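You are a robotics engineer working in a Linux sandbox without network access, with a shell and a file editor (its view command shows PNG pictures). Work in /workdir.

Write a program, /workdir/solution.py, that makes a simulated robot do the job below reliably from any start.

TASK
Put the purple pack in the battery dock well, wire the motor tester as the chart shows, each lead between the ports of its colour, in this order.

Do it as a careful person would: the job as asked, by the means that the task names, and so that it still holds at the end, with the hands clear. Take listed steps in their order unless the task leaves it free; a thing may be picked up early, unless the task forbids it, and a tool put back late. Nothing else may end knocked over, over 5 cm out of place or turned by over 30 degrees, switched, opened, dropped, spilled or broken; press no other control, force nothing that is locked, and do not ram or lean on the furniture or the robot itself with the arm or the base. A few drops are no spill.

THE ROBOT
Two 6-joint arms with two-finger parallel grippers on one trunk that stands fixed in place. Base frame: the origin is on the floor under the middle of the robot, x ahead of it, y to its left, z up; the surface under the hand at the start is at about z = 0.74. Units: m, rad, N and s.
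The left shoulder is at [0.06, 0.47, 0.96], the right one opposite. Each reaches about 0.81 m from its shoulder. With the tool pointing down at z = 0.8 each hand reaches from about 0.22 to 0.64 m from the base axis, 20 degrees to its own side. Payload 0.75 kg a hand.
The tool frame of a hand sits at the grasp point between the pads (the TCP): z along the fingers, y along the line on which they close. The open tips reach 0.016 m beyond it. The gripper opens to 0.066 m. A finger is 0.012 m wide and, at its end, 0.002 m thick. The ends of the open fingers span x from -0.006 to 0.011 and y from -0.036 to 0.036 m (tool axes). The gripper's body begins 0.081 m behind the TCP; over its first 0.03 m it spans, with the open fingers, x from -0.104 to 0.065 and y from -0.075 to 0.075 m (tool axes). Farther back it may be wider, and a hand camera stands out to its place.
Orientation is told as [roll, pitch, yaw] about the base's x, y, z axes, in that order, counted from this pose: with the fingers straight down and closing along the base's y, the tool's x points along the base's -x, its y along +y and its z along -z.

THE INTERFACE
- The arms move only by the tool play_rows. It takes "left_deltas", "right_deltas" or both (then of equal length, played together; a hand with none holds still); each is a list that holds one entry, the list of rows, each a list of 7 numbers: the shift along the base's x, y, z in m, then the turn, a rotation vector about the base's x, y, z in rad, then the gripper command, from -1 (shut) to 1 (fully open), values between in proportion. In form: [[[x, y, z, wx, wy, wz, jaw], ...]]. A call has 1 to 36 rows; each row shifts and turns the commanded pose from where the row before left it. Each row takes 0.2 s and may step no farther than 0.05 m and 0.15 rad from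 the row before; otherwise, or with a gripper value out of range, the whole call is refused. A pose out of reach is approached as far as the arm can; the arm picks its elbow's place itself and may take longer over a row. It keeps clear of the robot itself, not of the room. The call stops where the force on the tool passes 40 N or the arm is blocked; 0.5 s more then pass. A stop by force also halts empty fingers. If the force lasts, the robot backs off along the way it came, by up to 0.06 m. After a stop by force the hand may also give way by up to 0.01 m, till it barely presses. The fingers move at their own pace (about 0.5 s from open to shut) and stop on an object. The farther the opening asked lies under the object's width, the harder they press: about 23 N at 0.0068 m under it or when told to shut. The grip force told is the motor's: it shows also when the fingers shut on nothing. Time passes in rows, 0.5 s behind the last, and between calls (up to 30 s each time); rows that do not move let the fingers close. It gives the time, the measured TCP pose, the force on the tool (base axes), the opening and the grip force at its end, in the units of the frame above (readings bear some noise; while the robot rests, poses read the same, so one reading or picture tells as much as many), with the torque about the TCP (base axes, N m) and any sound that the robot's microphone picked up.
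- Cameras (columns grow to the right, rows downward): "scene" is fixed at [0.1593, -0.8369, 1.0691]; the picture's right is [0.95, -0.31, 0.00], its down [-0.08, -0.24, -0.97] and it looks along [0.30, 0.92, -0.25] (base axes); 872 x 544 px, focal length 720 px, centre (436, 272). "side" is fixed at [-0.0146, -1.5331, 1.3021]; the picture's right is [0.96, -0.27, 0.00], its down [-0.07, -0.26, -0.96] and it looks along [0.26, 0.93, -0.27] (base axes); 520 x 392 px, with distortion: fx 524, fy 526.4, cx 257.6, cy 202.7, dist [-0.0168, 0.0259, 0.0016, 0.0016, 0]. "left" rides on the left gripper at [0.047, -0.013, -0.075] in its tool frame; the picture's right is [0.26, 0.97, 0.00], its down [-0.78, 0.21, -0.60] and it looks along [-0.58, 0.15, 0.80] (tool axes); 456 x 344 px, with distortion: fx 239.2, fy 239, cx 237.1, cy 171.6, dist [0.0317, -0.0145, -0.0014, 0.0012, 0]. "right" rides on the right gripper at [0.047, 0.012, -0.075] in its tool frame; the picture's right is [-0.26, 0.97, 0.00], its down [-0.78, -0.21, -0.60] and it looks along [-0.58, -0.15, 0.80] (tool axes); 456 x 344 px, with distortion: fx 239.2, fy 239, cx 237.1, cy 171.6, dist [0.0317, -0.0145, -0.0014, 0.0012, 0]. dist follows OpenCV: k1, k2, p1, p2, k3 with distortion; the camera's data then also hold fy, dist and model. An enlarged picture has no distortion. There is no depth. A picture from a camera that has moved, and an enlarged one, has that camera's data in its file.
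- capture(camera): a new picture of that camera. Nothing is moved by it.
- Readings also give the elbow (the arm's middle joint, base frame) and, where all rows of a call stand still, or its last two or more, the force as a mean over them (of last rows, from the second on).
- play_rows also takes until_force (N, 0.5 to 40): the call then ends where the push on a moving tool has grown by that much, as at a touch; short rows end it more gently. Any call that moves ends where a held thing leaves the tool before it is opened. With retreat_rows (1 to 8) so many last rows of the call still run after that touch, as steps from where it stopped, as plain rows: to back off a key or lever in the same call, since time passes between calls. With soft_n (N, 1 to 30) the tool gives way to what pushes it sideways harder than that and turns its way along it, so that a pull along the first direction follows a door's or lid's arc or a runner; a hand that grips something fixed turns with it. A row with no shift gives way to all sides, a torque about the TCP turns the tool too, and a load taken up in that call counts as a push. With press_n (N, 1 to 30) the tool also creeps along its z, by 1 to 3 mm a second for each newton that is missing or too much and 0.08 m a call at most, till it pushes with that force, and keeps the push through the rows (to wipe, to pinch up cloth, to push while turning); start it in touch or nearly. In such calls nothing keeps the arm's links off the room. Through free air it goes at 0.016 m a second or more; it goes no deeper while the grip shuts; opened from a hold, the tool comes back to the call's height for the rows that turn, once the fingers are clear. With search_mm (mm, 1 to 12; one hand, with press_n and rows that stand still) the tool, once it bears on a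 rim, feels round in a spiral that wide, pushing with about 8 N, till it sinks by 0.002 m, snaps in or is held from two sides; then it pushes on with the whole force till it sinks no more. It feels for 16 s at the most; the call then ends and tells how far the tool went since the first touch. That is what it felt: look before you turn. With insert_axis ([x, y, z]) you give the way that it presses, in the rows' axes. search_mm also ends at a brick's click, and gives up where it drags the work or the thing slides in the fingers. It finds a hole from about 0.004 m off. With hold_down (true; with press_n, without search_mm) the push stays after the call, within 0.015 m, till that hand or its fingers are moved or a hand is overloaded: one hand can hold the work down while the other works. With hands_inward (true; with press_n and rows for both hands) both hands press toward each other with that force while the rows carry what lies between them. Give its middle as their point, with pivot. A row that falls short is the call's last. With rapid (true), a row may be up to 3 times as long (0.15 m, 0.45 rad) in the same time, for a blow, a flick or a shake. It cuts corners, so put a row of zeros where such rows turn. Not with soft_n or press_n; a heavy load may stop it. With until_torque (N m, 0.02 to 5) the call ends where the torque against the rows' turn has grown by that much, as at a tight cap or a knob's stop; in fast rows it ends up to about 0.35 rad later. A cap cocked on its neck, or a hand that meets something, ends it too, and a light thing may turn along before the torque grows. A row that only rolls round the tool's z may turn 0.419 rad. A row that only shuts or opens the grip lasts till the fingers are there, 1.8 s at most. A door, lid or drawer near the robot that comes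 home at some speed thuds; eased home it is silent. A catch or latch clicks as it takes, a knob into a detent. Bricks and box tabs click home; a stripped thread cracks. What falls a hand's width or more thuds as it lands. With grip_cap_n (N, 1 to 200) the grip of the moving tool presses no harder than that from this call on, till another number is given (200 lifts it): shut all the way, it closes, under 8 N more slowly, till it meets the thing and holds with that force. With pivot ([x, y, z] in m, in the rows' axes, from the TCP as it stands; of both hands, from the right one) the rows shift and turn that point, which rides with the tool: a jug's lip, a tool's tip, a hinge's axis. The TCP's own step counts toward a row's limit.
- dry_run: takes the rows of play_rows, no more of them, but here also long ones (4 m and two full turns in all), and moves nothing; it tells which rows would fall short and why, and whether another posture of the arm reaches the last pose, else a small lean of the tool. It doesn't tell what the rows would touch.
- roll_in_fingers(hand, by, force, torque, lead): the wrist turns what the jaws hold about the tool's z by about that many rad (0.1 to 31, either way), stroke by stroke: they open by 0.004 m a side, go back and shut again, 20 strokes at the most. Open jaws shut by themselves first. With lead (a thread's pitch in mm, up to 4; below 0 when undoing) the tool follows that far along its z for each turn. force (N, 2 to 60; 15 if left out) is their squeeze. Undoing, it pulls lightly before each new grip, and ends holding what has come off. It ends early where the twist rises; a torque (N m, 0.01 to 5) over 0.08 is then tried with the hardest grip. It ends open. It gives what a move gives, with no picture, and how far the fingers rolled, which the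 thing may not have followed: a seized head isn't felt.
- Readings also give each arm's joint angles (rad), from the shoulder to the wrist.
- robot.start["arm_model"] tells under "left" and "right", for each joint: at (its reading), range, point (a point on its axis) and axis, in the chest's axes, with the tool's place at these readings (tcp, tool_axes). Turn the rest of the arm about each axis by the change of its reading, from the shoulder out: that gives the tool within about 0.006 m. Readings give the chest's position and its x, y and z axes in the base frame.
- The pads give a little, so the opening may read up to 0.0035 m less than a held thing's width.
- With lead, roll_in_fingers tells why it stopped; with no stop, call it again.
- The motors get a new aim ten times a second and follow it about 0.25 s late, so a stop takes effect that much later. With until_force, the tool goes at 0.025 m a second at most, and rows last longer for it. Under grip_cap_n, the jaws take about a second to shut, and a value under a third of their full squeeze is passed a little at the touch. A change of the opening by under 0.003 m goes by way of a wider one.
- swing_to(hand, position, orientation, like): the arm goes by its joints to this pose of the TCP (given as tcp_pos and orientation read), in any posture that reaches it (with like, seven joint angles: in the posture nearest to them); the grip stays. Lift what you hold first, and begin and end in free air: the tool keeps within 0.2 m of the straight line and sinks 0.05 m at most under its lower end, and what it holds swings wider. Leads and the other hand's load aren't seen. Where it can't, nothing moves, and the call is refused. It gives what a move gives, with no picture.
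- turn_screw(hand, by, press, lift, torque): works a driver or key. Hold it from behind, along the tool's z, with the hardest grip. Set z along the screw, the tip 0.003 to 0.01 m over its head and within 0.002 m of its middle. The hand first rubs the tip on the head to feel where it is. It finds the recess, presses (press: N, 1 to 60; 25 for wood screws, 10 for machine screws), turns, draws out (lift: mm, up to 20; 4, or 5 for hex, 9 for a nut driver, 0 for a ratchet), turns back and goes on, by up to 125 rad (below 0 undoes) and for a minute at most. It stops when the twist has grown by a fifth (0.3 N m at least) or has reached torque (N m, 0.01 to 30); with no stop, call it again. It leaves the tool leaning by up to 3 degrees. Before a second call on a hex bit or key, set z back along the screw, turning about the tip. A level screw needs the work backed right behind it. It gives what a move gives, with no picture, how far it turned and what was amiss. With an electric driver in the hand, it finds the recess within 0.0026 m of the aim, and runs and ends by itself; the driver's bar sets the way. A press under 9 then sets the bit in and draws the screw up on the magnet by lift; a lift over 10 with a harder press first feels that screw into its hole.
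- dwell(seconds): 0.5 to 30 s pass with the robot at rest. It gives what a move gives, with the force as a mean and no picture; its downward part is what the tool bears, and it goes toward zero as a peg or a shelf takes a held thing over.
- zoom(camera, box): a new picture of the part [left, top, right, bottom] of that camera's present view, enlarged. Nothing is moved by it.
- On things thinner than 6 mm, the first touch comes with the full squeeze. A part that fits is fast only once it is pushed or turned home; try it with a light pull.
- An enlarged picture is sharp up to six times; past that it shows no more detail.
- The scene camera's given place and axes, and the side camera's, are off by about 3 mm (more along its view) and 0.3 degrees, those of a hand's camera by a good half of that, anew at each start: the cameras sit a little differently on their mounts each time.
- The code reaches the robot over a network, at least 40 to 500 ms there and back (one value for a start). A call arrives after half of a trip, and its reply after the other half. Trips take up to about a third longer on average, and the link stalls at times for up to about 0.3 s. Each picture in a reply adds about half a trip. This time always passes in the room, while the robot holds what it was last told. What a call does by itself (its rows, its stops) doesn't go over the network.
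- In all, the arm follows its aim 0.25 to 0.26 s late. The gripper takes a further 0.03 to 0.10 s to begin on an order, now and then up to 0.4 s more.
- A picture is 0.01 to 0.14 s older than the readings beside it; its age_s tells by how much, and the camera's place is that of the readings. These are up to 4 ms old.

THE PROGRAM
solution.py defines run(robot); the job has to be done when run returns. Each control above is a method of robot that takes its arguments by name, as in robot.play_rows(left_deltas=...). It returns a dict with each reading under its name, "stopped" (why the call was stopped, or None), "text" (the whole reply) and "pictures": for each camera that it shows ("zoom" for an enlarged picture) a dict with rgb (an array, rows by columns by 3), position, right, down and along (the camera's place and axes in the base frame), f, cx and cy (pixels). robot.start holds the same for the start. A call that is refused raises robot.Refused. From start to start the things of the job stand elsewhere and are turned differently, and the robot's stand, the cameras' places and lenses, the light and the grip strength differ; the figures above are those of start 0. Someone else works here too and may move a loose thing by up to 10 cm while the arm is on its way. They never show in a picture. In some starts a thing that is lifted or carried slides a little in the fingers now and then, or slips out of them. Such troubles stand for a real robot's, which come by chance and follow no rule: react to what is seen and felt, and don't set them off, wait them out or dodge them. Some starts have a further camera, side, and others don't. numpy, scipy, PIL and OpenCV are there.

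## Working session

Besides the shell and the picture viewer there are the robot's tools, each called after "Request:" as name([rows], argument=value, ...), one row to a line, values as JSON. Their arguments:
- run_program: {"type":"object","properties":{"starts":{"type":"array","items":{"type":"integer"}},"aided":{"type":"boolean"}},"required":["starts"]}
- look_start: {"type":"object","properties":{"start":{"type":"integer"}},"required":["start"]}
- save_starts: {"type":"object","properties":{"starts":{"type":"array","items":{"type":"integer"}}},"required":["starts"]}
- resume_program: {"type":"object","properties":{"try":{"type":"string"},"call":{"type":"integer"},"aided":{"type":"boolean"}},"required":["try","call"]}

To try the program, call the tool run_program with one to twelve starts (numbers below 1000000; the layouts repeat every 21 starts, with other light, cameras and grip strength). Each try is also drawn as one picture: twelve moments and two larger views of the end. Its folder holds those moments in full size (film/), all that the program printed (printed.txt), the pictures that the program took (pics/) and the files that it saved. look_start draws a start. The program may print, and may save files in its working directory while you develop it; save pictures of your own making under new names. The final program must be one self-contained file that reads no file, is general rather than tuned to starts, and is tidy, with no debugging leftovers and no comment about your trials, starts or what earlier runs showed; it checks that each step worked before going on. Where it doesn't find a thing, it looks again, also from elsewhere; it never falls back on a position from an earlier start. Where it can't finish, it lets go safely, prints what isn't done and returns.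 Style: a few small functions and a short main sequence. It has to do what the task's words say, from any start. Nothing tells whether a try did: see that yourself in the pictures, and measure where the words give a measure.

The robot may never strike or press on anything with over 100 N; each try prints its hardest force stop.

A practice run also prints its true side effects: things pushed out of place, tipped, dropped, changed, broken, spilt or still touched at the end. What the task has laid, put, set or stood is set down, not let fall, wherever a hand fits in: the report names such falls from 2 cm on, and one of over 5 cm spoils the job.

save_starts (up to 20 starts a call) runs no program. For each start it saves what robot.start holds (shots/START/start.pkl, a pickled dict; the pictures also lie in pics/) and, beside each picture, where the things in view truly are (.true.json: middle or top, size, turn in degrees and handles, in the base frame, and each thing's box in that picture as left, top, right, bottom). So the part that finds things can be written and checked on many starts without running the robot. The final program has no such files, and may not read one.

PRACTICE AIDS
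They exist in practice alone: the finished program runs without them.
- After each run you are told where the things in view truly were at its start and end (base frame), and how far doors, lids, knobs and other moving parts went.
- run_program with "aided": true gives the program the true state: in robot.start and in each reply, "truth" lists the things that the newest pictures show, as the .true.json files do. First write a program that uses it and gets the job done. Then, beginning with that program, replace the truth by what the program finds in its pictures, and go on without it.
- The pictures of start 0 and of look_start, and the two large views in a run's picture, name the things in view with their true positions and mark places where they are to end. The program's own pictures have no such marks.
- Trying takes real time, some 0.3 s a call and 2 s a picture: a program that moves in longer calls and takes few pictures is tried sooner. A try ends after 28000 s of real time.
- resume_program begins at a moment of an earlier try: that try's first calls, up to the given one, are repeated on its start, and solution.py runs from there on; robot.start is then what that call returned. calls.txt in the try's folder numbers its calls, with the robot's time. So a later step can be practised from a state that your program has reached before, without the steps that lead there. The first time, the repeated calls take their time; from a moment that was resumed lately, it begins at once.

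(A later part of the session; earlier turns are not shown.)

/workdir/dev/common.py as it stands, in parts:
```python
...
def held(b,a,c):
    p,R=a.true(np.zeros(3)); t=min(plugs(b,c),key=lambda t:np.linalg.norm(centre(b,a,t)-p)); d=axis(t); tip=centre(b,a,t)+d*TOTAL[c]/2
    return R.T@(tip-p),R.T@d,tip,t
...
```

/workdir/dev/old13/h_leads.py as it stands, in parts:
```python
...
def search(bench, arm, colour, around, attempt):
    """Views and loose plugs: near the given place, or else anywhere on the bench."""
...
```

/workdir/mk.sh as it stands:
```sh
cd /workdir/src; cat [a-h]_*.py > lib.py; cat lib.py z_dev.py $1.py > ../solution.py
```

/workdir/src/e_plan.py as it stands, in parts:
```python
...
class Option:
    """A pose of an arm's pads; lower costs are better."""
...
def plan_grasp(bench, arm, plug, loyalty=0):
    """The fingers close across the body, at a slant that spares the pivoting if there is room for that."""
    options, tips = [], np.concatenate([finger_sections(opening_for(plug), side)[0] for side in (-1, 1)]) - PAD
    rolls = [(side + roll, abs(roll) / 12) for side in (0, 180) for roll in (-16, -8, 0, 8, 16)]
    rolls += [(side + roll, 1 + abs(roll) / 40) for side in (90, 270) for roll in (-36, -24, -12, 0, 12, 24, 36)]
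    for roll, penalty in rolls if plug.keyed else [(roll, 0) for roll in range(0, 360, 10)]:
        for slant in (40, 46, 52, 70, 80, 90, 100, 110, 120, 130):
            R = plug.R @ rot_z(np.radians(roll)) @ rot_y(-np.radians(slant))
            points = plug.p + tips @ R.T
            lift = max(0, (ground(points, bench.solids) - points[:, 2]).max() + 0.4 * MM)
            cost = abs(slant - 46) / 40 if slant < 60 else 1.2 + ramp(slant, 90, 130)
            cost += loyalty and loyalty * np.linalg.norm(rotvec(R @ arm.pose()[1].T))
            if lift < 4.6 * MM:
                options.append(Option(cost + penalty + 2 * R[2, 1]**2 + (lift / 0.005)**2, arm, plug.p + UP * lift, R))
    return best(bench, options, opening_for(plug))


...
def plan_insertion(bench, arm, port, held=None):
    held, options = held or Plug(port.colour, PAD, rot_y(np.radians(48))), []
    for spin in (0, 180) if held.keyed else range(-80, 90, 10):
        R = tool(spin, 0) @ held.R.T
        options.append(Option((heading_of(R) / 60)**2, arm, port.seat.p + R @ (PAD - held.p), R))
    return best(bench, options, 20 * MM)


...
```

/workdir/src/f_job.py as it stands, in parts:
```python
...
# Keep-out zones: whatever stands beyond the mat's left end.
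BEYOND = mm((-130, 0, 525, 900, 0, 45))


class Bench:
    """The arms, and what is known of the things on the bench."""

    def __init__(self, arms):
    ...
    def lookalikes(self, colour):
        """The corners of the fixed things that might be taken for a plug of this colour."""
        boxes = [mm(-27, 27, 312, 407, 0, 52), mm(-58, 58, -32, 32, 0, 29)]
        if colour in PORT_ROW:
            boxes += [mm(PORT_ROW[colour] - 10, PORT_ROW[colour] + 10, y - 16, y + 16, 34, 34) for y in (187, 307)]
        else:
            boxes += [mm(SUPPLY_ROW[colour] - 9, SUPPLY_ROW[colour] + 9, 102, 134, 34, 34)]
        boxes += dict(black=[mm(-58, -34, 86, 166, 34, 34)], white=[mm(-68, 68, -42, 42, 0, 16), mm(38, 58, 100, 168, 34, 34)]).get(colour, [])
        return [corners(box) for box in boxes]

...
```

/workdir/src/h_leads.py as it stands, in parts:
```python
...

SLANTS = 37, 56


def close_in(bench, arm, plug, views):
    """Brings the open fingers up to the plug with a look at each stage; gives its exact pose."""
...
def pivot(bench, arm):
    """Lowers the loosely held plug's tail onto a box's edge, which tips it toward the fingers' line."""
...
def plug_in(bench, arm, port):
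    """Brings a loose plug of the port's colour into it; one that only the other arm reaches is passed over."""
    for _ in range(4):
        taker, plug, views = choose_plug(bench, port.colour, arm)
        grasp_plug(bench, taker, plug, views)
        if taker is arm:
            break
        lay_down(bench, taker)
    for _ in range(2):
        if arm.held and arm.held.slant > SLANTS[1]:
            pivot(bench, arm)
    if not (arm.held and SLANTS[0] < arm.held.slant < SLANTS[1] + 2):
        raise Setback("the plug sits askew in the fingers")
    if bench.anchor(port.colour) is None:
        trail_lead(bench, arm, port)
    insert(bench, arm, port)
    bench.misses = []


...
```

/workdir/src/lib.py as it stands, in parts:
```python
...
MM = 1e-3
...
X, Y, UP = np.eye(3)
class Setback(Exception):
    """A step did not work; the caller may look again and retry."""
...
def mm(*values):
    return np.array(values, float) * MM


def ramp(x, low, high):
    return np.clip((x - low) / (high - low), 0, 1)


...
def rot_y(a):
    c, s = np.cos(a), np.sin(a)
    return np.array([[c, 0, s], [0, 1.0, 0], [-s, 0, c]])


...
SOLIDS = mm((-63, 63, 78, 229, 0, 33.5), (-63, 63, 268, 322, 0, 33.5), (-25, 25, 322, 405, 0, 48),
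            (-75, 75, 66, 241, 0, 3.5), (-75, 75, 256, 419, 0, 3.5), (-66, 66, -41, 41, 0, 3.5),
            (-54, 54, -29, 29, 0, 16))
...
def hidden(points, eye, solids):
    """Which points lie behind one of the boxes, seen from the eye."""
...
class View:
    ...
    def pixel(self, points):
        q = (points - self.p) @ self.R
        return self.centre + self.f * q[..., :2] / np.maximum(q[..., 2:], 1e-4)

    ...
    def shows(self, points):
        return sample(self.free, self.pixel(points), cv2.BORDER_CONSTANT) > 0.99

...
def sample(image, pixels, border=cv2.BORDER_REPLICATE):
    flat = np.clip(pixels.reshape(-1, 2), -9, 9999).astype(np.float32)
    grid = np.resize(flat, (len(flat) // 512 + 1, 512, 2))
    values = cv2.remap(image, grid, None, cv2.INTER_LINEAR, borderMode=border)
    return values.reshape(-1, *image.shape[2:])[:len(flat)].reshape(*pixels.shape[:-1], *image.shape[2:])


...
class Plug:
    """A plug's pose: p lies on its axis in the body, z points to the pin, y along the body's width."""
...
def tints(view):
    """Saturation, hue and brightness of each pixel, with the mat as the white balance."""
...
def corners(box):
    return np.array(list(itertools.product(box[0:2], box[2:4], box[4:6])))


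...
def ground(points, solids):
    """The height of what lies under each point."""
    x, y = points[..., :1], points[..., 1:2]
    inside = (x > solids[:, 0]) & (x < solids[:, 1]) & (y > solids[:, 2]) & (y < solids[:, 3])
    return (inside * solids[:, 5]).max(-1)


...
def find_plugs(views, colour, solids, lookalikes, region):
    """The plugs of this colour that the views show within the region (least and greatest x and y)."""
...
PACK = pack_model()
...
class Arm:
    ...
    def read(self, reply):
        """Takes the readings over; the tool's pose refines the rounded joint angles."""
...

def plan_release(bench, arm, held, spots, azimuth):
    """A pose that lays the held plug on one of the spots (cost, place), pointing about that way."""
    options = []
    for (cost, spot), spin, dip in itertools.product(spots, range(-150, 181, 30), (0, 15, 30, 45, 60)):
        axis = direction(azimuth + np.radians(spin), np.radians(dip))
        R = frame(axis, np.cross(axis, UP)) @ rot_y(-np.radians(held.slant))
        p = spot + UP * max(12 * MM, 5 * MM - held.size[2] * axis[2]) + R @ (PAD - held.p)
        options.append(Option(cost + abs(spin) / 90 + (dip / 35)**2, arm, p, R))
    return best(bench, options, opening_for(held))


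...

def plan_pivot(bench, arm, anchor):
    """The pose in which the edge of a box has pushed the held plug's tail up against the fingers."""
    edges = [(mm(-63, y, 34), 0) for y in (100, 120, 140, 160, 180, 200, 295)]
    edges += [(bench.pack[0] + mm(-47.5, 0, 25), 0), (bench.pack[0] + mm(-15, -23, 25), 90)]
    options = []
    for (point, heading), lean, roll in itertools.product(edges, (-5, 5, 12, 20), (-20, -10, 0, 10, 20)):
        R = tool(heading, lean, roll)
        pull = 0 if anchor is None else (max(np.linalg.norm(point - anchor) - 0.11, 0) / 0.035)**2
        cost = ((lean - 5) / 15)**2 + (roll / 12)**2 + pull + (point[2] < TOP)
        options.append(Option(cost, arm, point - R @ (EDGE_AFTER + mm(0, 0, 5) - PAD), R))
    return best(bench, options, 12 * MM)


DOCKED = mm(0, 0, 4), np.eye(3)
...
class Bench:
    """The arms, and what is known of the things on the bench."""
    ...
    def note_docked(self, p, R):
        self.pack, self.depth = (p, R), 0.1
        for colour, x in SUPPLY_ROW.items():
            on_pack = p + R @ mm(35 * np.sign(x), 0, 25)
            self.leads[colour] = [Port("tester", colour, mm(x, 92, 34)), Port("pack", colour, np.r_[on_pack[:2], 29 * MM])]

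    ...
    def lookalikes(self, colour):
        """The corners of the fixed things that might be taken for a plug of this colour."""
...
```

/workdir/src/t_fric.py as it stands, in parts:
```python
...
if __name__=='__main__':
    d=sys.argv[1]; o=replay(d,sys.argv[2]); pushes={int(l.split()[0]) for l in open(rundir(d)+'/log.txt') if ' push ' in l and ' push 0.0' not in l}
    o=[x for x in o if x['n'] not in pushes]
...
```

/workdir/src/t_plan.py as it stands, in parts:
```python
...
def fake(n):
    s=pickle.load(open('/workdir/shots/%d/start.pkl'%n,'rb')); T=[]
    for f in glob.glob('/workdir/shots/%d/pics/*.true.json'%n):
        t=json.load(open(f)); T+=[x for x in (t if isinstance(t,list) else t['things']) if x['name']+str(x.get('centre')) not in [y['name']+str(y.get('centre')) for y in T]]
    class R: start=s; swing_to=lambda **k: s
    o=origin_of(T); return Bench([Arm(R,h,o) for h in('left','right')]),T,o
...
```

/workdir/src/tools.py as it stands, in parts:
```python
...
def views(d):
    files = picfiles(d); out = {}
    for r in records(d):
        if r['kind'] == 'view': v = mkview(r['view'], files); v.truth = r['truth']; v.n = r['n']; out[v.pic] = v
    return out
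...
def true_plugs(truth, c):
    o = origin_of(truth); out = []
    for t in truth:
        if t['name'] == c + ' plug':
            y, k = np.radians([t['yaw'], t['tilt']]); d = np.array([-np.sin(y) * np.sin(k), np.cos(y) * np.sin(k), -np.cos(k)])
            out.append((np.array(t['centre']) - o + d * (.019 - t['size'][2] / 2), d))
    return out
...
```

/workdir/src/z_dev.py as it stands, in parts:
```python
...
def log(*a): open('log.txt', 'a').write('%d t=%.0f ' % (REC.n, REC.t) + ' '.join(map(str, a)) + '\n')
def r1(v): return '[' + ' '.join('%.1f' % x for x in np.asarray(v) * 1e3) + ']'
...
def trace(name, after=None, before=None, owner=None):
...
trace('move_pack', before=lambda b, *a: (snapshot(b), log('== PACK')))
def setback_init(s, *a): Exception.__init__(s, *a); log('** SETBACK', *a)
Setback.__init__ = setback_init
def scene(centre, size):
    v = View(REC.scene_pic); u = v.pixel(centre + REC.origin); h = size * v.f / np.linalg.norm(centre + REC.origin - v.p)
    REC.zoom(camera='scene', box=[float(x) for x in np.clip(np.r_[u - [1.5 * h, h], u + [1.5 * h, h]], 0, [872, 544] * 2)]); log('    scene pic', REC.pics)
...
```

View /workdir/v/a.png

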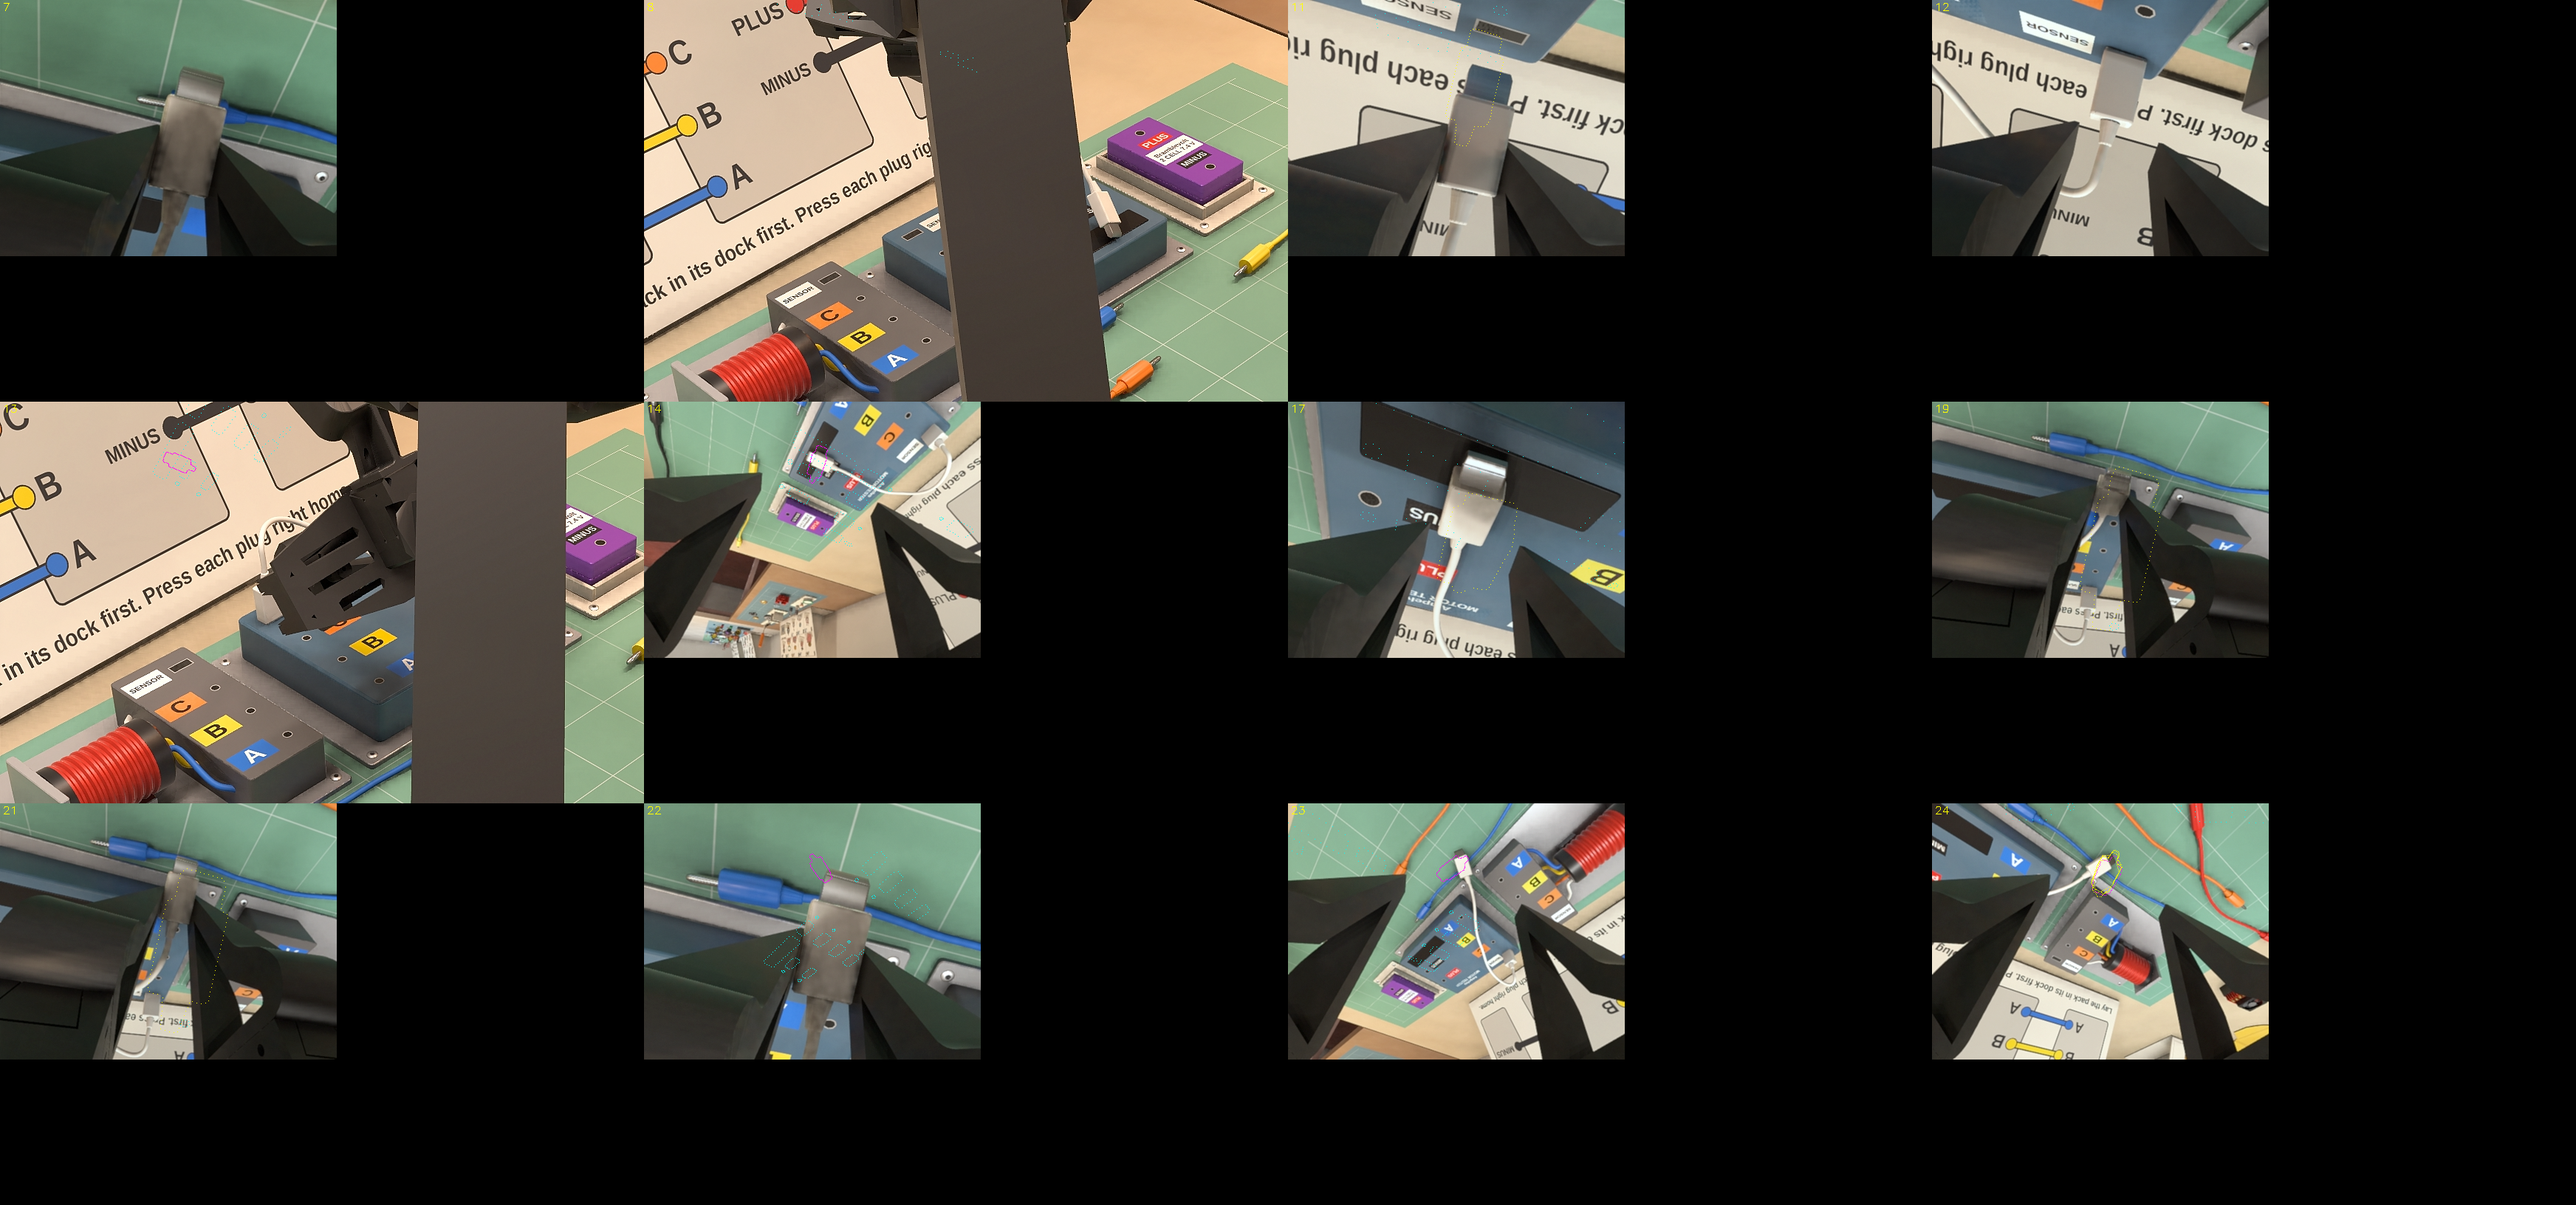

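```bash
cd /workdir/src; ls ../runs/019_start1/pics | grep png | head -4; sed -i "s|^def picfiles(d): return \(.*\)$|def picfiles(d):\n    fs = \1; n = max(r['pic'] for r in records(d)); return fs[len(fs) - n:] if 0 < len(fs) - n < 3 else fs|" tools.py; cat > t_tmp.py <<'E'
from tools import *
for d in ('018_1','018_2','019_1','014_*'):
    try: V=views(d)
    except Exception as e: print(d,e); continue
    A=dict(plate=[],plug=[],dock=[],label=[],table=[])
    for v in V.values():
        if not v.truth or v.p[2]<.1: continue
        sat,hue,light=tints(v); ch=sat*np.exp(1j*np.radians(hue)); im=np.dstack([ch.real,ch.imag,light]).astype(np.float32)
        P=dict(plate=mm(*[(-69,y,3.5) for y in (100,130,160,190,280,300)],*[(x,y,3.5) for x in (-55,-45) for y in (370,390)]),dock=mm((-60,0,3.5),(-60,20,3.5),(0,-35,3.5)),table=mm((-280,100,0),(-280,200,0),(-100,-210,0)))
        P['plug']=np.array([p for p,_ in true_plugs(v.truth,'white')])
        for k,p in P.items():
            if len(p): p=p[v.shows(p)&~hidden(p+UP*.001,v.p,SOLIDS)]; A[k]+=list(sample(im,v.pixel(p))) if len(p) else []
    print(d)
    for k,a in A.items():
        if a: print('  ',k,len(a),np.percentile(a,[15,50,85],axis=0).T.round(2).tolist())
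E
python3 t_tmp.py
```

```text
067_zoom.png
070_zoom.png
072_zoom.png
075_zoom.png
018_1
   plate 386 [[0.02, 0.05, 0.09], [0.0, 0.04, 0.07], [-0.05, 0.12, 0.34]]
   plug 57 [[0.02, 0.07, 0.11], [-0.06, -0.03, 0.02], [0.0, 0.49, 0.61]]
   dock 83 [[0.06, 0.08, 0.12], [-0.09, -0.05, -0.03], [0.29, 0.37, 0.41]]
   table 30 [[0.15, 0.18, 0.2], [-0.54, -0.2, -0.16], [0.13, 0.22, 0.24]]
018_2
   plate 391 [[0.0, 0.06, 0.1], [-0.0, 0.05, 0.1], [-0.11, 0.08, 0.31]]
   plug 63 [[0.04, 0.09, 0.13], [-0.07, -0.01, 0.01], [-0.08, 0.39, 0.62]]
   dock 90 [[0.06, 0.09, 0.14], [-0.1, -0.05, -0.03], [0.25, 0.37, 0.47]]
   table 29 [[0.14, 0.17, 0.23], [-0.25, -0.2, -0.16], [0.14, 0.29, 0.4]]
019_1
   plate 95 [[0.04, 0.07, 0.09], [-0.0, 0.03, 0.04], [-0.08, 0.14, 0.31]]
   plug 28 [[0.02, 0.08, 0.13], [-0.06, -0.03, -0.01], [-0.28, 0.06, 0.56]]
   dock 4 [[0.08, 0.09, 0.1], [-0.09, -0.08, -0.07], [0.31, 0.33, 0.36]]
   table 3 [[0.16, 0.18, 0.2], [-0.22, -0.19, -0.15], [0.1, 0.2, 0.25]]
014_*
```

```bash
cd /workdir/src; cat t_find.py; ls ../runs | tr '\n' ' '
```

```text
from tools import *
import time
def looks(c):
    b=[mm(-27,27,312,407,0,52),mm(140,260,-400,600,0,1)]
    if c in PORT_ROW: b+=[mm(PORT_ROW[c]-10,PORT_ROW[c]+10,y-16,y+16,34,34) for y in(187,307)]
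    if c in SUPPLY_ROW: b+=[mm(SUPPLY_ROW[c]-9,SUPPLY_ROW[c]+9,102,134,34,34)]
    if c=='black': b+=[mm(-58,-34,86,166,34,34)]
    if c=='white': b+=[mm(-68,68,-42,42,0,16)]
    return [corners(x) for x in b]
if __name__=='__main__':
  for d in sorted(glob.glob('/workdir/runs/012*'))[0::2]:
    V=views(d); vs=[v for k,v in V.items() if k not in(4,10)]; out=[]; t0=time.time()
    for c in SHAPES:
        tp=true_plugs(vs[0].truth,c); s=c+':'
        for p in find_plugs(vs,c,SOLIDS,looks(c),mm(-330,100,-270,620))[:3]:
            e=min(tp,key=lambda t:np.linalg.norm(t[0]-p.p)) if tp else None
            s+=' %.2f'%p.score+('(%.0fmm %.0fd)'%(np.linalg.norm(e[0]-p.p)*1e3,np.degrees(np.arccos(e[1]@p.axis))) if e and np.linalg.norm(e[0]-p.p)<.03 else '[%.0f,%.0f,%.0f]'%tuple(p.p*1e3))
        out.append(s)
    print(d[-2:],'%.0fs'%(time.time()-t0),'\n   '.join([' | '.join(out[:3]),' | '.join(out[3:])]))
002_start0 003_start12 003_start8 004_start20 005_start0 006_start0 007_start0 008_start0 009_start0 010_start0 011_start0 012_start21 012_start23 012_start26 012_start28 012_start29 012_start33 012_start35 012_start38 013_start1 014_start1 015_start1 016_start1 017_start1 018_start1 018_start2 019_start1 
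```

```bash
cd /workdir/src; cat > t_white.py <<'E'
from tools import *
import lib
old=lib.likeness
def make(a,b,floor):
    def f(view,colour):
        saturation, hue, light = tints(view)
        return ramp(saturation, 0.2, 0.1) * ramp(light, -0.5, 0.5) * (floor+(1-floor)*ramp(saturation*np.sin(np.radians(hue)),a,b))
    return f
b=Bench([]); b.note_docked(*DOCKED)
sets=[]
for d in sorted(glob.glob('/workdir/runs/012*'))[::2]:
    V=views(d); sets.append((d[-2:],[v for k,v in V.items() if k not in(4,10)]))
V=views('019_1'); sets+=[('19a',[V[13],V[14]]),('19b',[V[22],V[23]]),('19c',[V[22],V[23],V[24]])]
V=views('018_1'); sets+=[('18a',[V[30],V[31]]),('18b',[V[32],V[33],V[34]])]
for name,vs in sets:
  for f in (old,make(.08,.01,0),make(.06,-.01,.2)):
    lib.likeness=f; tp=true_plugs(vs[-1].truth,'white'); s=name
    for p in find_plugs(vs,'white',b.solids,b.lookalikes('white'),mm(-330,130,-270,620))[:4]:
        e=min(tp,key=lambda t:np.linalg.norm(t[0]-p.p))
        s+=' %.2f'%p.score+('(%.0fmm %.0fd)'%(np.linalg.norm(e[0]-p.p)*1e3,np.degrees(np.arccos(e[1]@p.axis))) if np.linalg.norm(e[0]-p.p)<.02 else '[%.0f,%.0f,%.0f]'%tuple(p.p*1e3))
    print(s)
E
time python3 t_white.py
```

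```text
21 0.49(3mm 3d) 0.41(2mm 7d) 0.29[-71,278,9] 0.25[-71,222,9]
21 0.26(2mm 6d) 0.25(2mm 4d) 0.23[132,233,5] 0.22[-71,278,9]
21 0.23[132,234,5] 0.21(2mm 3d) 0.17(3mm 5d)
26 0.50(1mm 3d) 0.50(3mm 5d) 0.29[51,-102,24] 0.23[-70,278,8]
26 0.42(4mm 10d) 0.12[-188,17,4]
26 0.35(2mm 3d) 0.13[97,398,12]
29 0.58(2mm 3d) 0.55(3mm 5d) 0.29[-28,-124,24] 0.19[-69,228,6]
29 0.56(4mm 6d) 0.55(4mm 8d) 0.17[127,53,6] 0.16[126,14,6]
29 0.49(4mm 8d) 0.47(5mm 11d) 0.17[-163,-10,5] 0.17[126,54,6]
35 0.61(4mm 4d) 0.60(2mm 2d) 0.33[21,-146,26] 0.27[-70,274,8]
35 0.60(2mm 2d) 0.45(3mm 7d) 0.19[-153,69,4] 0.18[18,-146,28]
35 0.58(2mm 3d) 0.39(4mm 7d) 0.18[-153,68,5] 0.15[-164,35,5]
19a 0.53(3mm 4d) 0.44[-71,220,21] 0.40[-70,83,13] 0.33[-72,253,32]
19a 0.57(2mm 4d) 0.41[-69,86,10] 0.24[129,276,5] 0.16[114,238,20]
19a 0.55(5mm 11d) 0.36[-69,84,8] 0.23[130,279,4] 0.15[114,238,20]
19b 0.36(2mm 141d) 0.28[102,423,22] 0.28[122,441,6] 0.24[88,150,11]
19b 0.35(2mm 148d) 0.29[104,423,20] 0.28[122,441,6] 0.23[-71,82,15]
19b 0.54(1mm 4d) 0.28[103,423,22] 0.28[124,442,5] 0.23[119,354,12]
19c 0.52(3mm 8d) 0.27[103,423,22] 0.26[122,441,6] 0.24[-70,292,9]
19c 0.48(2mm 14d) 0.27[106,426,20] 0.26[124,442,5] 0.22[119,359,10]
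19c 0.44(4mm 25d) 0.27[105,425,20] 0.26[125,442,5] 0.21[121,358,11]
18a 0.33[114,442,12] 0.30[-73,273,19] 0.25[47,416,14] 0.24[118,381,9]
18a 0.33[114,442,12] 0.24[118,348,12] 0.24[118,381,10] 0.23[-71,231,10]
18a 0.33[113,442,12] 0.24[119,348,11] 0.24[123,378,8] 0.18[-72,87,15]
18b 0.23(13mm 109d) 0.22(6mm 56d) 0.19[111,428,24] 0.17[-67,341,35]
18b 0.25(14mm 112d) 0.20(7mm 58d) 0.15[112,434,23] 0.15[124,450,8]
18b 0.29(14mm 108d) 0.18[108,427,28] 0.16[119,437,12]
real	1m3.671s
user	1m7.753s
sys	0m1.102s
```

```bash
cd /workdir/src; cat > t_tmp.py <<'E'
from t_plan import *
P={}
for n in range(20):
    b,T,o=fake(n)
    for t in T:
        if t['name'].endswith('plug'): P.setdefault(t['name'],[]).append((np.array(t['centre'])-o)[:2])
for k,v in P.items(): print(k,len(v),r1(np.min(v,0)),r1(np.max(v,0)))
E
python3 t_tmp.py
python3 - <<'E'
def sub(f,a,b):
    s=open(f).read(); assert s.count(a)==1,(f,a,s.count(a)); open(f,'w').write(s.replace(a,b))
sub('f_job.py','''        boxes += dict(black=[mm(-58, -34, 86, 166, 34, 34)], white=[mm(-68, 68, -42, 42, 0, 16), mm(38, 58, 100, 168, 34, 34)]).get(colour, [])
        return [corners(box) for box in boxes]''','''        return [corners(box) for box in (*boxes, *LOOKALIKES.get(colour, ()))]''')
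sub('f_job.py','''BEYOND = mm((-130, 0, 525, 900, 0, 45))
''','''BEYOND = mm((-130, 0, 525, 900, 0, 45))
# The tester's display; the dock, the tester's lettering, the rims of the base plates and the chart's foot.
LOOKALIKES = dict(black=mm((-58, -34, 86, 166, 34, 34)),
                  white=mm((-68, 68, -42, 42, 0, 16), (38, 58, 100, 168, 34, 34), (-75, -64, 66, 241, 3, 3),
                           (-75, -64, 256, 419, 3, 3), *[(95, 150, y, y + 100, 0, 0) for y in range(0, 600, 100)]))
''')
sub('e_plan.py','''            points = plug.p + tips @ R.T
            lift = max(0, (ground(points, bench.solids) - points[:, 2]).max() + 0.4 * MM)
''','''            shallow = (slant > 60) * (3 if plug.keyed else 1.2) * MM
            p = plug.p + shallow * R @ [0.5, 0, -1]
            points = p + tips @ R.T
            lift = max(0, (ground(points, bench.solids) - points[:, 2]).max() + 0.4 * MM)
''')
sub('e_plan.py','''            if lift < 4.6 * MM:
                options.append(Option(cost + penalty + 2 * R[2, 1]**2 + (lift / 0.005)**2, arm, plug.p + UP * lift, R))''','''            if lift + shallow < 4.6 * MM:
                options.append(Option(cost + penalty + 2 * R[2, 1]**2 + (lift / 0.005)**2, arm, p + UP * lift, R))''')
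sub('e_plan.py','''    """The fingers close across the body, at a slant that spares the pivoting if there is room for that."""''','''    """The fingers close across the body, at a slant that spares the pivoting if there is room for that.

    Otherwise they take the plug near their tips, since it slides deeper as it is pivoted.
    """''')
sub('h_leads.py','''    for _ in range(2):
        if arm.held and arm.held.slant > SLANTS[1]:
            pivot(bench, arm)
    if not (arm.held and SLANTS[0] < arm.held.slant < SLANTS[1] + 2):
        raise Setback("the plug sits askew in the fingers")
''','''    else:
        raise Setback("the plug cannot be passed over")
    for limit in (57, 65):
        if arm.held.slant > limit or plan_insertion(bench, arm, port, arm.held).cost == np.inf:
            pivot(bench, arm)
    if not 33 < arm.held.slant < 65:
        raise Setback("the plug sits askew in the fingers")
''')
sub('h_leads.py','''SLANTS = 37, 56


''','')
E
cat > t_tmp.py <<'E'
from t_plan import *
for n in (0,8,17):
    b,T,o=fake(n); b.note_docked(*DOCKED); s='%d %s'%(n,o[:2].round(2))
    for c,ports in b.leads.items():
      a=b.arms[c in('red','black')]; s+='\n  '+c
      for port in ports:
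        s+=' |'
        for sl in (34,40,50,54,56,58,60,64):
            x=plan_insertion(b,a,port,Plug(c,mm(4,0,9.5),rot_y(np.radians(sl)))); s+=' %.1f'%x.cost
      for port in ports: port.filled=True
    print(s)
E
python3 t_tmp.py
```

```text
blue plug 40 [-145.  111.] [-70. 499.]
yellow plug 40 [-144. -206.] [-61. 203.]
orange plug 40 [-303.  102.] [-86. 516.]
white plug 40 [-249. -189.] [-49. 216.]
red plug 20 [-265.  317.] [-77. 553.]
0 [ 0.54 -0.15]
  white | 0.0 0.0 0.1 0.8 1.4 inf inf inf | 0.1 0.0 0.1 0.8 1.4 inf inf inf
  orange | 0.0 0.0 0.0 0.0 0.1 0.1 0.1 0.6 | 0.0 0.0 0.0 0.0 0.0 0.0 0.1 0.4
  yellow | 0.0 0.0 0.0 0.0 0.0 0.0 0.0 0.0 | 0.0 0.0 0.0 0.0 0.0 0.0 0.0 0.0
  blue | 0.0 0.0 0.0 0.0 0.0 0.0 0.0 0.0 | 0.0 0.0 0.0 0.0 0.0 0.0 0.0 0.0
  red | 0.0 0.0 0.0 0.0 0.0 0.1 0.2 0.7 | 0.0 0.0 0.0 0.0 0.1 0.2 0.3 1.0
  black | 0.0 0.0 0.0 0.0 0.0 0.0 0.0 0.0 | 0.0 0.0 0.0 0.0 0.0 0.0 0.0 0.0
8 [ 0.54 -0.  ]
  white | 0.3 0.8 0.4 0.8 1.4 inf inf inf | 0.0 0.1 0.1 0.8 1.4 inf inf inf
  orange | 0.0 0.1 0.0 0.0 0.1 0.1 0.2 0.8 | 0.0 0.0 0.0 0.0 0.0 0.0 0.1 0.6
  yellow | 0.1 0.1 0.0 0.0 0.1 0.1 0.1 0.2 | 0.0 0.0 0.0 0.0 0.0 0.0 0.0 0.0
  blue | 0.1 0.0 0.0 0.1 0.1 0.1 0.2 0.3 | 0.0 0.0 0.0 0.0 0.0 0.0 0.0 0.1
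  red | inf inf 1.7 1.3 1.0 0.8 0.7 0.8 | 0.5 0.1 0.0 0.1 0.2 0.3 0.3 1.0
  black | inf 3.0 0.3 0.3 0.4 0.3 0.2 0.1 | 0.0 0.0 0.0 0.0 0.0 0.0 0.0 0.0
17 [ 0.49 -0.2 ]
  white | 0.0 0.0 0.1 0.8 1.4 inf inf inf | 0.3 0.0 0.1 0.8 1.4 inf inf inf
  orange | 0.0 0.0 0.0 0.0 0.1 0.1 0.1 0.6 | 0.0 0.0 0.0 0.0 0.0 0.0 0.1 0.4
  yellow | 0.0 0.0 0.0 0.0 0.0 0.0 0.0 0.0 | 0.0 0.0 0.0 0.0 0.0 0.0 0.0 0.0
  blue | 0.0 0.0 0.0 0.0 0.0 0.0 0.0 0.0 | 0.0 0.0 0.0 0.0 0.0 0.0 0.0 0.0
  red | 0.0 0.0 0.0 0.0 0.0 0.1 0.2 0.7 | 0.0 0.0 0.0 0.0 0.1 0.3 0.4 1.3
  black | 0.0 0.0 0.0 0.0 0.0 0.0 0.0 0.0 | 0.0 0.0 0.0 0.0 0.0 0.1 0.1 0.1
```

```bash
cd /workdir/src; cat > x6.py <<'E'
trace('wire', lambda r, b, colour: (log('== WIRED', colour, r), scene(mm(-30, 170, 30), .2)))
E
sh ../mk.sh x6
```

```text
(no output)
```

Request:
run_program(starts=[1,2,4,8], aided=true)

```text
start 1: the program ran to its end; ended at 844 s after 675 calls; force stops 0; side effects: none; picture: runs/020_start1/film.png
truly, at the start (base frame, m): purple pack middle [0.521, -0.236, 0.752], turned -72.0 degrees; battery dock well top [0.542, -0.102, 0.744], turned -90.0 degrees; blue lead middle [0.454, 0.181, 0.743]; blue plug middle [0.442, 0.296, 0.746], turned 6.0 degrees; blue plug middle [0.457, 0.064, 0.746], turned -175.0 degrees; yellow lead middle [0.44, -0.174, 0.743]; yellow plug middle [0.428, -0.058, 0.746], turned 4.0 degrees; yellow plug middle [0.446, -0.29, 0.746], turned -176.0 degrees; orange lead middle [0.395, 0.206, 0.743]; orange plug middle [0.384, 0.322, 0.746], turned 3.0 degrees; orange plug middle [0.401, 0.089, 0.746], turned -176.0 degrees; white lead middle [0.341, -0.053, 0.743]; white plug middle [0.293, 0.05, 0.744], turned 23.0 degrees; white plug middle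 [0.383, -0.159, 0.744], turned -157.0 degrees; red lead middle [0.395, 0.309, 0.745]; red plug middle [0.387, 0.42, 0.746], turned 11.0 degrees
truly, at the end (base frame, m): purple pack middle [0.541, -0.103, 0.756], turned -90.0 degrees; battery dock well top [0.542, -0.102, 0.744], turned -90.0 degrees; blue lead middle [0.493, 0.162, 0.806]; blue plug middle [0.494, 0.18, 0.784], turned 102.0 degrees; blue plug middle [0.494, 0.11, 0.784], turned -44.0 degrees; yellow lead middle [0.526, 0.16, 0.808]; yellow plug middle [0.526, 0.18, 0.784], turned 101.0 degrees; yellow plug middle [0.526, 0.11, 0.784], turned -89.0 degrees; orange lead middle [0.562, 0.165, 0.818]; orange plug middle [0.558, 0.18, 0.784], turned 92.0 degrees; orange plug middle [0.558, 0.11, 0.784], turned 1.0 degrees; white lead middle [0.589, 0.125, 0.82]; white plug middle [0.591, 0.11, 0.787], turned 91.0 degrees; white plug middle [0.59, 0.181, 0.787], turned 91.0 degrees; red lead middle [0.57, -0.073, 0.812]; red plug middle [0.559, -0.011, 0.786], turned -90.0 degrees

start 2: the program ran to its end; ended at 1007 s after 651 calls; force stops 0; side effects: none; picture: runs/020_start2/film.png
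truly, at the start (base frame, m): purple pack middle [0.511, -0.237, 0.752], turned -167.0 degrees; battery dock well top [0.542, -0.102, 0.744], turned -90.0 degrees; blue lead middle [0.451, 0.217, 0.743]; blue plug middle [0.445, 0.334, 0.746], turned 1.0 degrees; blue plug middle [0.451, 0.101, 0.746], turned -179.0 degrees; yellow lead middle [0.42, -0.078, 0.743]; yellow plug middle [0.413, 0.038, 0.746], turned 2.0 degrees; yellow plug middle [0.421, -0.195, 0.746], turned -178.0 degrees; orange lead middle [0.385, 0.26, 0.743]; orange plug middle [0.376, 0.376, 0.746], turned 3.0 degrees; orange plug middle [0.388, 0.144, 0.746], turned -177.0 degrees; white lead middle [0.365, -0.098, 0.743]; white plug middle [0.35, 0.015, 0.744], turned 6.0 degrees; white plug middle [0.374, -0.212, 0.744], turned -174.0 degrees; red lead middle [0.343, 0.312, 0.743]; red plug middle [0.338, 0.426, 0.746], turned 1.0 degrees
truly, at the end (base frame, m): purple pack middle [0.541, -0.103, 0.756], turned -90.0 degrees; battery dock well top [0.542, -0.102, 0.744], turned -90.0 degrees; blue lead middle [0.494, 0.164, 0.808]; blue plug middle [0.494, 0.18, 0.784], turned 91.0 degrees; blue plug middle [0.494, 0.11, 0.784], turned -90.0 degrees; yellow lead middle [0.526, 0.16, 0.808]; yellow plug middle [0.526, 0.18, 0.784], turned 90.0 degrees; yellow plug middle [0.526, 0.11, 0.784], turned -90.0 degrees; orange lead middle [0.562, 0.165, 0.818]; orange plug middle [0.558, 0.18, 0.784], turned 91.0 degrees; orange plug middle [0.558, 0.11, 0.785], turned 3.0 degrees; white lead middle [0.579, 0.125, 0.819]; white plug middle [0.59, 0.11, 0.786], turned 90.0 degrees; white plug middle [0.589, 0.18, 0.786], turned 90.0 degrees; red lead middle [0.333, 0.028, 0.743]; red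 plug middle [0.335, 0.143, 0.746], turned -3.0 degrees
white lead, motor port: the plug is held too near its end
red lead, pack port: the hand met something
red lead, pack port: the fingers have not shut on the plug alone
red lead, pack port: the fingers have not shut on the plug alone
red lead, pack port: the fingers have not shut on the plug alone
black lead, pack port: the plug is held too near its end
black lead, pack port: the plug is held too near its end
black lead, pack port: the plug is held too near its end
black lead, pack port: the fingers have not shut on the plug alone

start 4: the program ran to its end; ended at 1082 s after 678 calls; force stops 0; side effects: none; picture: runs/020_start4/film.png
truly, at the start (base frame, m): purple pack middle [0.473, -0.302, 0.752], turned -122.0 degrees; battery dock well top [0.492, -0.152, 0.744], turned -90.0 degrees; blue lead middle [0.41, 0.225, 0.743]; blue plug middle [0.418, 0.342, 0.746], turned -11.0 degrees; blue plug middle [0.404, 0.109, 0.746], turned 177.0 degrees; yellow lead middle [0.377, -0.134, 0.743]; yellow plug middle [0.382, -0.018, 0.746], turned -4.0 degrees; yellow plug middle [0.365, -0.25, 0.746], turned 176.0 degrees; orange lead middle [0.335, 0.167, 0.743]; orange plug middle [0.318, 0.282, 0.746], turned 7.0 degrees; orange plug middle [0.345, 0.051, 0.746], turned -173.0 degrees; white lead middle [0.312, -0.215, 0.743]; white plug middle [0.295, -0.102, 0.744], turned 5.0 degrees; white plug middle [0.325, -0.328, 0.744], turned -171.0 degrees; red lead middle [0.264, 0.146, 0.743]; red plug middle [0.274, 0.259, 0.746], turned -7.0 degrees
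truly, at the end (base frame, m): purple pack middle [0.491, -0.152, 0.756], turned -90.0 degrees; battery dock well top [0.492, -0.152, 0.744], turned -90.0 degrees; blue lead middle [0.444, 0.115, 0.809]; blue plug middle [0.444, 0.13, 0.784], turned 91.0 degrees; blue plug middle [0.444, 0.06, 0.784], turned -89.0 degrees; yellow lead middle [0.477, 0.111, 0.809]; yellow plug middle [0.476, 0.13, 0.784], turned 92.0 degrees; yellow plug middle [0.476, 0.06, 0.784], turned -44.0 degrees; orange lead middle [0.512, 0.115, 0.819]; orange plug middle [0.508, 0.13, 0.784], turned 91.0 degrees; orange plug middle [0.508, 0.06, 0.784], turned 6.0 degrees; white lead middle [0.538, 0.075, 0.819]; white plug middle [0.54, 0.061, 0.787], turned 90.0 degrees; white plug middle [0.54, 0.131, 0.786], turned 92.0 degrees; red lead middle [0.516, -0.114, 0.81]; red plug middle [0.509, -0.06, 0.787], turned -45.0 degrees

start 8: the program ran to its end; ended at 879 s after 638 calls; force stops 0; side effects: none; picture: runs/020_start8/film.png
truly, at the start (base frame, m): purple pack middle [0.506, -0.129, 0.752], turned 15.0 degrees; battery dock well top [0.542, -0.002, 0.744], turned -90.0 degrees; blue lead middle [0.417, 0.322, 0.743]; blue plug middle [0.415, 0.438, 0.746], turned 0.0 degrees; blue plug middle [0.413, 0.205, 0.746], turned 180.0 degrees; yellow lead middle [0.426, -0.006, 0.744]; yellow plug middle [0.429, 0.11, 0.746], turned -3.0 degrees; yellow plug middle [0.417, -0.123, 0.746], turned 178.0 degrees; orange lead middle [0.343, 0.32, 0.745]; orange plug middle [0.338, 0.436, 0.746], turned 0.0 degrees; orange plug middle [0.34, 0.203, 0.746], turned 179.0 degrees; white lead middle [0.374, 0.025, 0.743]; white plug middle [0.367, 0.139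, 0.744], turned 2.0 degrees; white plug middle [0.374, -0.089, 0.744], turned -178.0 degrees; red lead middle [0.368, 0.417, 0.743]; red plug middle [0.401, 0.525, 0.746], turned -10.0 degrees
truly, at the end (base frame, m): purple pack middle [0.54, -0.001, 0.756], turned -90.0 degrees; battery dock well top [0.542, -0.002, 0.744], turned -90.0 degrees; blue lead middle [0.495, 0.264, 0.809]; blue plug middle [0.494, 0.28, 0.784], turned 99.0 degrees; blue plug middle [0.494, 0.21, 0.784], turned 1.0 degrees; yellow lead middle [0.526, 0.262, 0.809]; yellow plug middle [0.526, 0.28, 0.784], turned 111.0 degrees; yellow plug middle [0.526, 0.21, 0.784], turned -34.0 degrees; orange lead middle [0.56, 0.267, 0.822]; orange plug middle [0.558, 0.21, 0.784], turned 56.0 degrees; orange plug middle [0.558, 0.28, 0.784], turned 102.0 degrees; white lead middle [0.587, 0.224, 0.818]; white plug middle [0.59, 0.21, 0.786], turned 92.0 degrees; white plug middle [0.59, 0.28, 0.786], turned 90.0 degrees; red lead middle [0.567, 0.063, 0.816]; red plug middle [0.576, -0.001, 0.782], turned 45.0 degrees
```

```bash
cd /workdir/src; cat > sm.sh <<'E'
#!/bin/sh
# compact summary of runs: sm.sh 020
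for d in /workdir/runs/$1*; do echo "-- $(basename $d)"; python3 - $d <<'P'
import sys,re
out=''
for l in open(sys.argv[1]+'/log.txt'):
    n,t,rest=l.split(' ',2) if l[0].isdigit() else ('','',l); rest=rest.strip()
    if rest.startswith('== PLUG'): w=rest.split(); out+=('\n' if w[2] not in out.split('\n')[-1][:12] else ' | ')+'%s %s %s@%s'%(w[2],w[3][0],w[4][0].upper(),n)
    elif rest.startswith('== PACK'): out+='PACK@'+n+' '
    elif rest.startswith('** SETBACK'): out+=' **%s@%s**'%(rest[11:],n)
    elif rest.startswith('chosen'): out+=' '+rest.split()[1][0]
    elif rest.startswith('plan_pivot'): out+='p'
    elif rest.startswith('plan_release'): out+='-lay'
    elif rest.startswith('held'): last=re.search(r'slant (\S+)',rest)[1]; dips=0
    elif rest.startswith('shift'): dips=globals().get('dips',0)+1
    elif rest.startswith('IN HOLE'): out+=' s%s d%d'%(last,dips//4)
    elif rest.startswith('!'): out+=' '+re.sub(r"[{}'!]|heard: ",'',rest).strip()
    elif rest.startswith('seated'): out+=' %s%s'%(rest.split()[1][0],re.search(r' s(\S+)',rest)[1][1:])
    elif rest.startswith('== WIRED'): out+=' => %s %s'%(rest.split()[-1],t)
    elif rest.startswith('=='): out+=' '+rest
print(out)
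P
done
E
sh sm.sh 020
```

```text
-- 020_start1
PACK@15 
white t L@52 lp s52 d1 heard: snap T.32 | white m L@102 lp s55 d1 heard: snap T.35 => True t=207
orange m L@158 l s54 d1 heard: snap T.58 | orange t L@199 lp s58 d1 heard: snap T.60 => True t=314
yellow m L@248 lp s61 d1 heard: snap T.53 | yellow t L@300 lp s52 d1 heard: snap T.58 => True t=432
blue m L@351 lp s60 d1 heard: snap T.50 | blue t L@399 lp s60 d1 heard: snap T.57 => True t=553
red p R@454 l-lay rp s58 d1 heard: snap T.45 | red t R@524 rp s54 d1 heard: snap T.31 => True t=708
black p R@577 rp s61 d1 heard: snap T.40 | black t R@625 rp s53 d1 heard: snap T.36 => True t=840
-- 020_start2
PACK@15 
white t L@53 lp s47 d1 heard: snap T.32 | white m L@101 l **the plug is held too near its end@116**-lay | white m L@121 lp s53 d1 heard: snap T.29 => True t=274
orange m L@175 l s54 d1 heard: snap T.56 | orange t L@211 lp s60 d1 heard: snap T.65 => True t=393
yellow m L@264 lp s56 d1 heard: snap T.58 | yellow t L@317 lp s60 d1 heard: snap T.62 => True t=525
blue m L@367 lp s62 d1 heard: snap T.58 | blue t L@422 lp s60 d1 heard: snap T.55 => True t=662
red p R@472 l-lay rp stopped: stopped in row 7 (right hand): the held thing left the tool; the commanded pose is now the measured one **the hand met something@504** | red p R@505 r **the fingers have not shut on the plug alone@520** | red p R@521 r **the fingers have not shut on the plug alone@538** | red p R@539 r **the fingers have not shut on the plug alone@556** => False t=822
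black p R@558 r **the plug is held too near its end@573**-lay | black p R@578 r **the plug is held too near its end@597**-lay | black p R@602 r **the plug is held too near its end@626**-lay | black p R@631 r **the fingers have not shut on the plug alone@648** => False t=999
-- 020_start4
PACK@15 
white t L@52 lp s51 d1 heard: snap T.28 | white m L@101 lp s52 d1 heard: snap T.36 => True t=272
orange m L@156 l s58 d1 heard: snap T.59 | orange t L@191 lp s58 d1 heard: snap T.60 => True t=407
yellow m L@243 lp s59 d1 heard: snap T.63 | yellow t L@294 lp s63 d1 heard: snap T.64 => True t=566
blue m L@349 lp s65 d1 heard: snap T.58 | blue t L@399 lp s57 d1 heard: snap T.52 => True t=727
red p R@452 rp s56 d1 heard: snap T.35 | red t R@508 rp s59 d1 heard: snap T.50 => True t=898
black p R@565 rp s53 d1 heard: snap T.43 | black t R@620 rp s60 d1 heard: snap T.43 => True t=1076
-- 020_start8
PACK@15 
white t L@53 lp s36 d1 heard: snap T.36 | white m L@104 lp s44 d1 heard: snap T.31 => True t=243
orange m L@157 l s55 d1 heard: snap T.63 | orange t L@194 lp s51 d1 heard: snap T.57 => True t=364
yellow m L@252 lp s65 d1 heard: snap T.42 | yellow t L@304 lp s48 d1 heard: snap T.56 => True t=504
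blue m L@358 l s56 d1 heard: snap T.53 | blue t L@393 lp s55 d1 heard: snap T.55 => True t=620
red t L@443 l s55 d1 heard: snap T.59 | red p L@478 lp s60 d1 heard: snap T.51 => True t=732
black t L@529 lp s50 d1 heard: snap T.49 | black p L@583 lp s61 d1 heard: snap T.50 => True t=874
```

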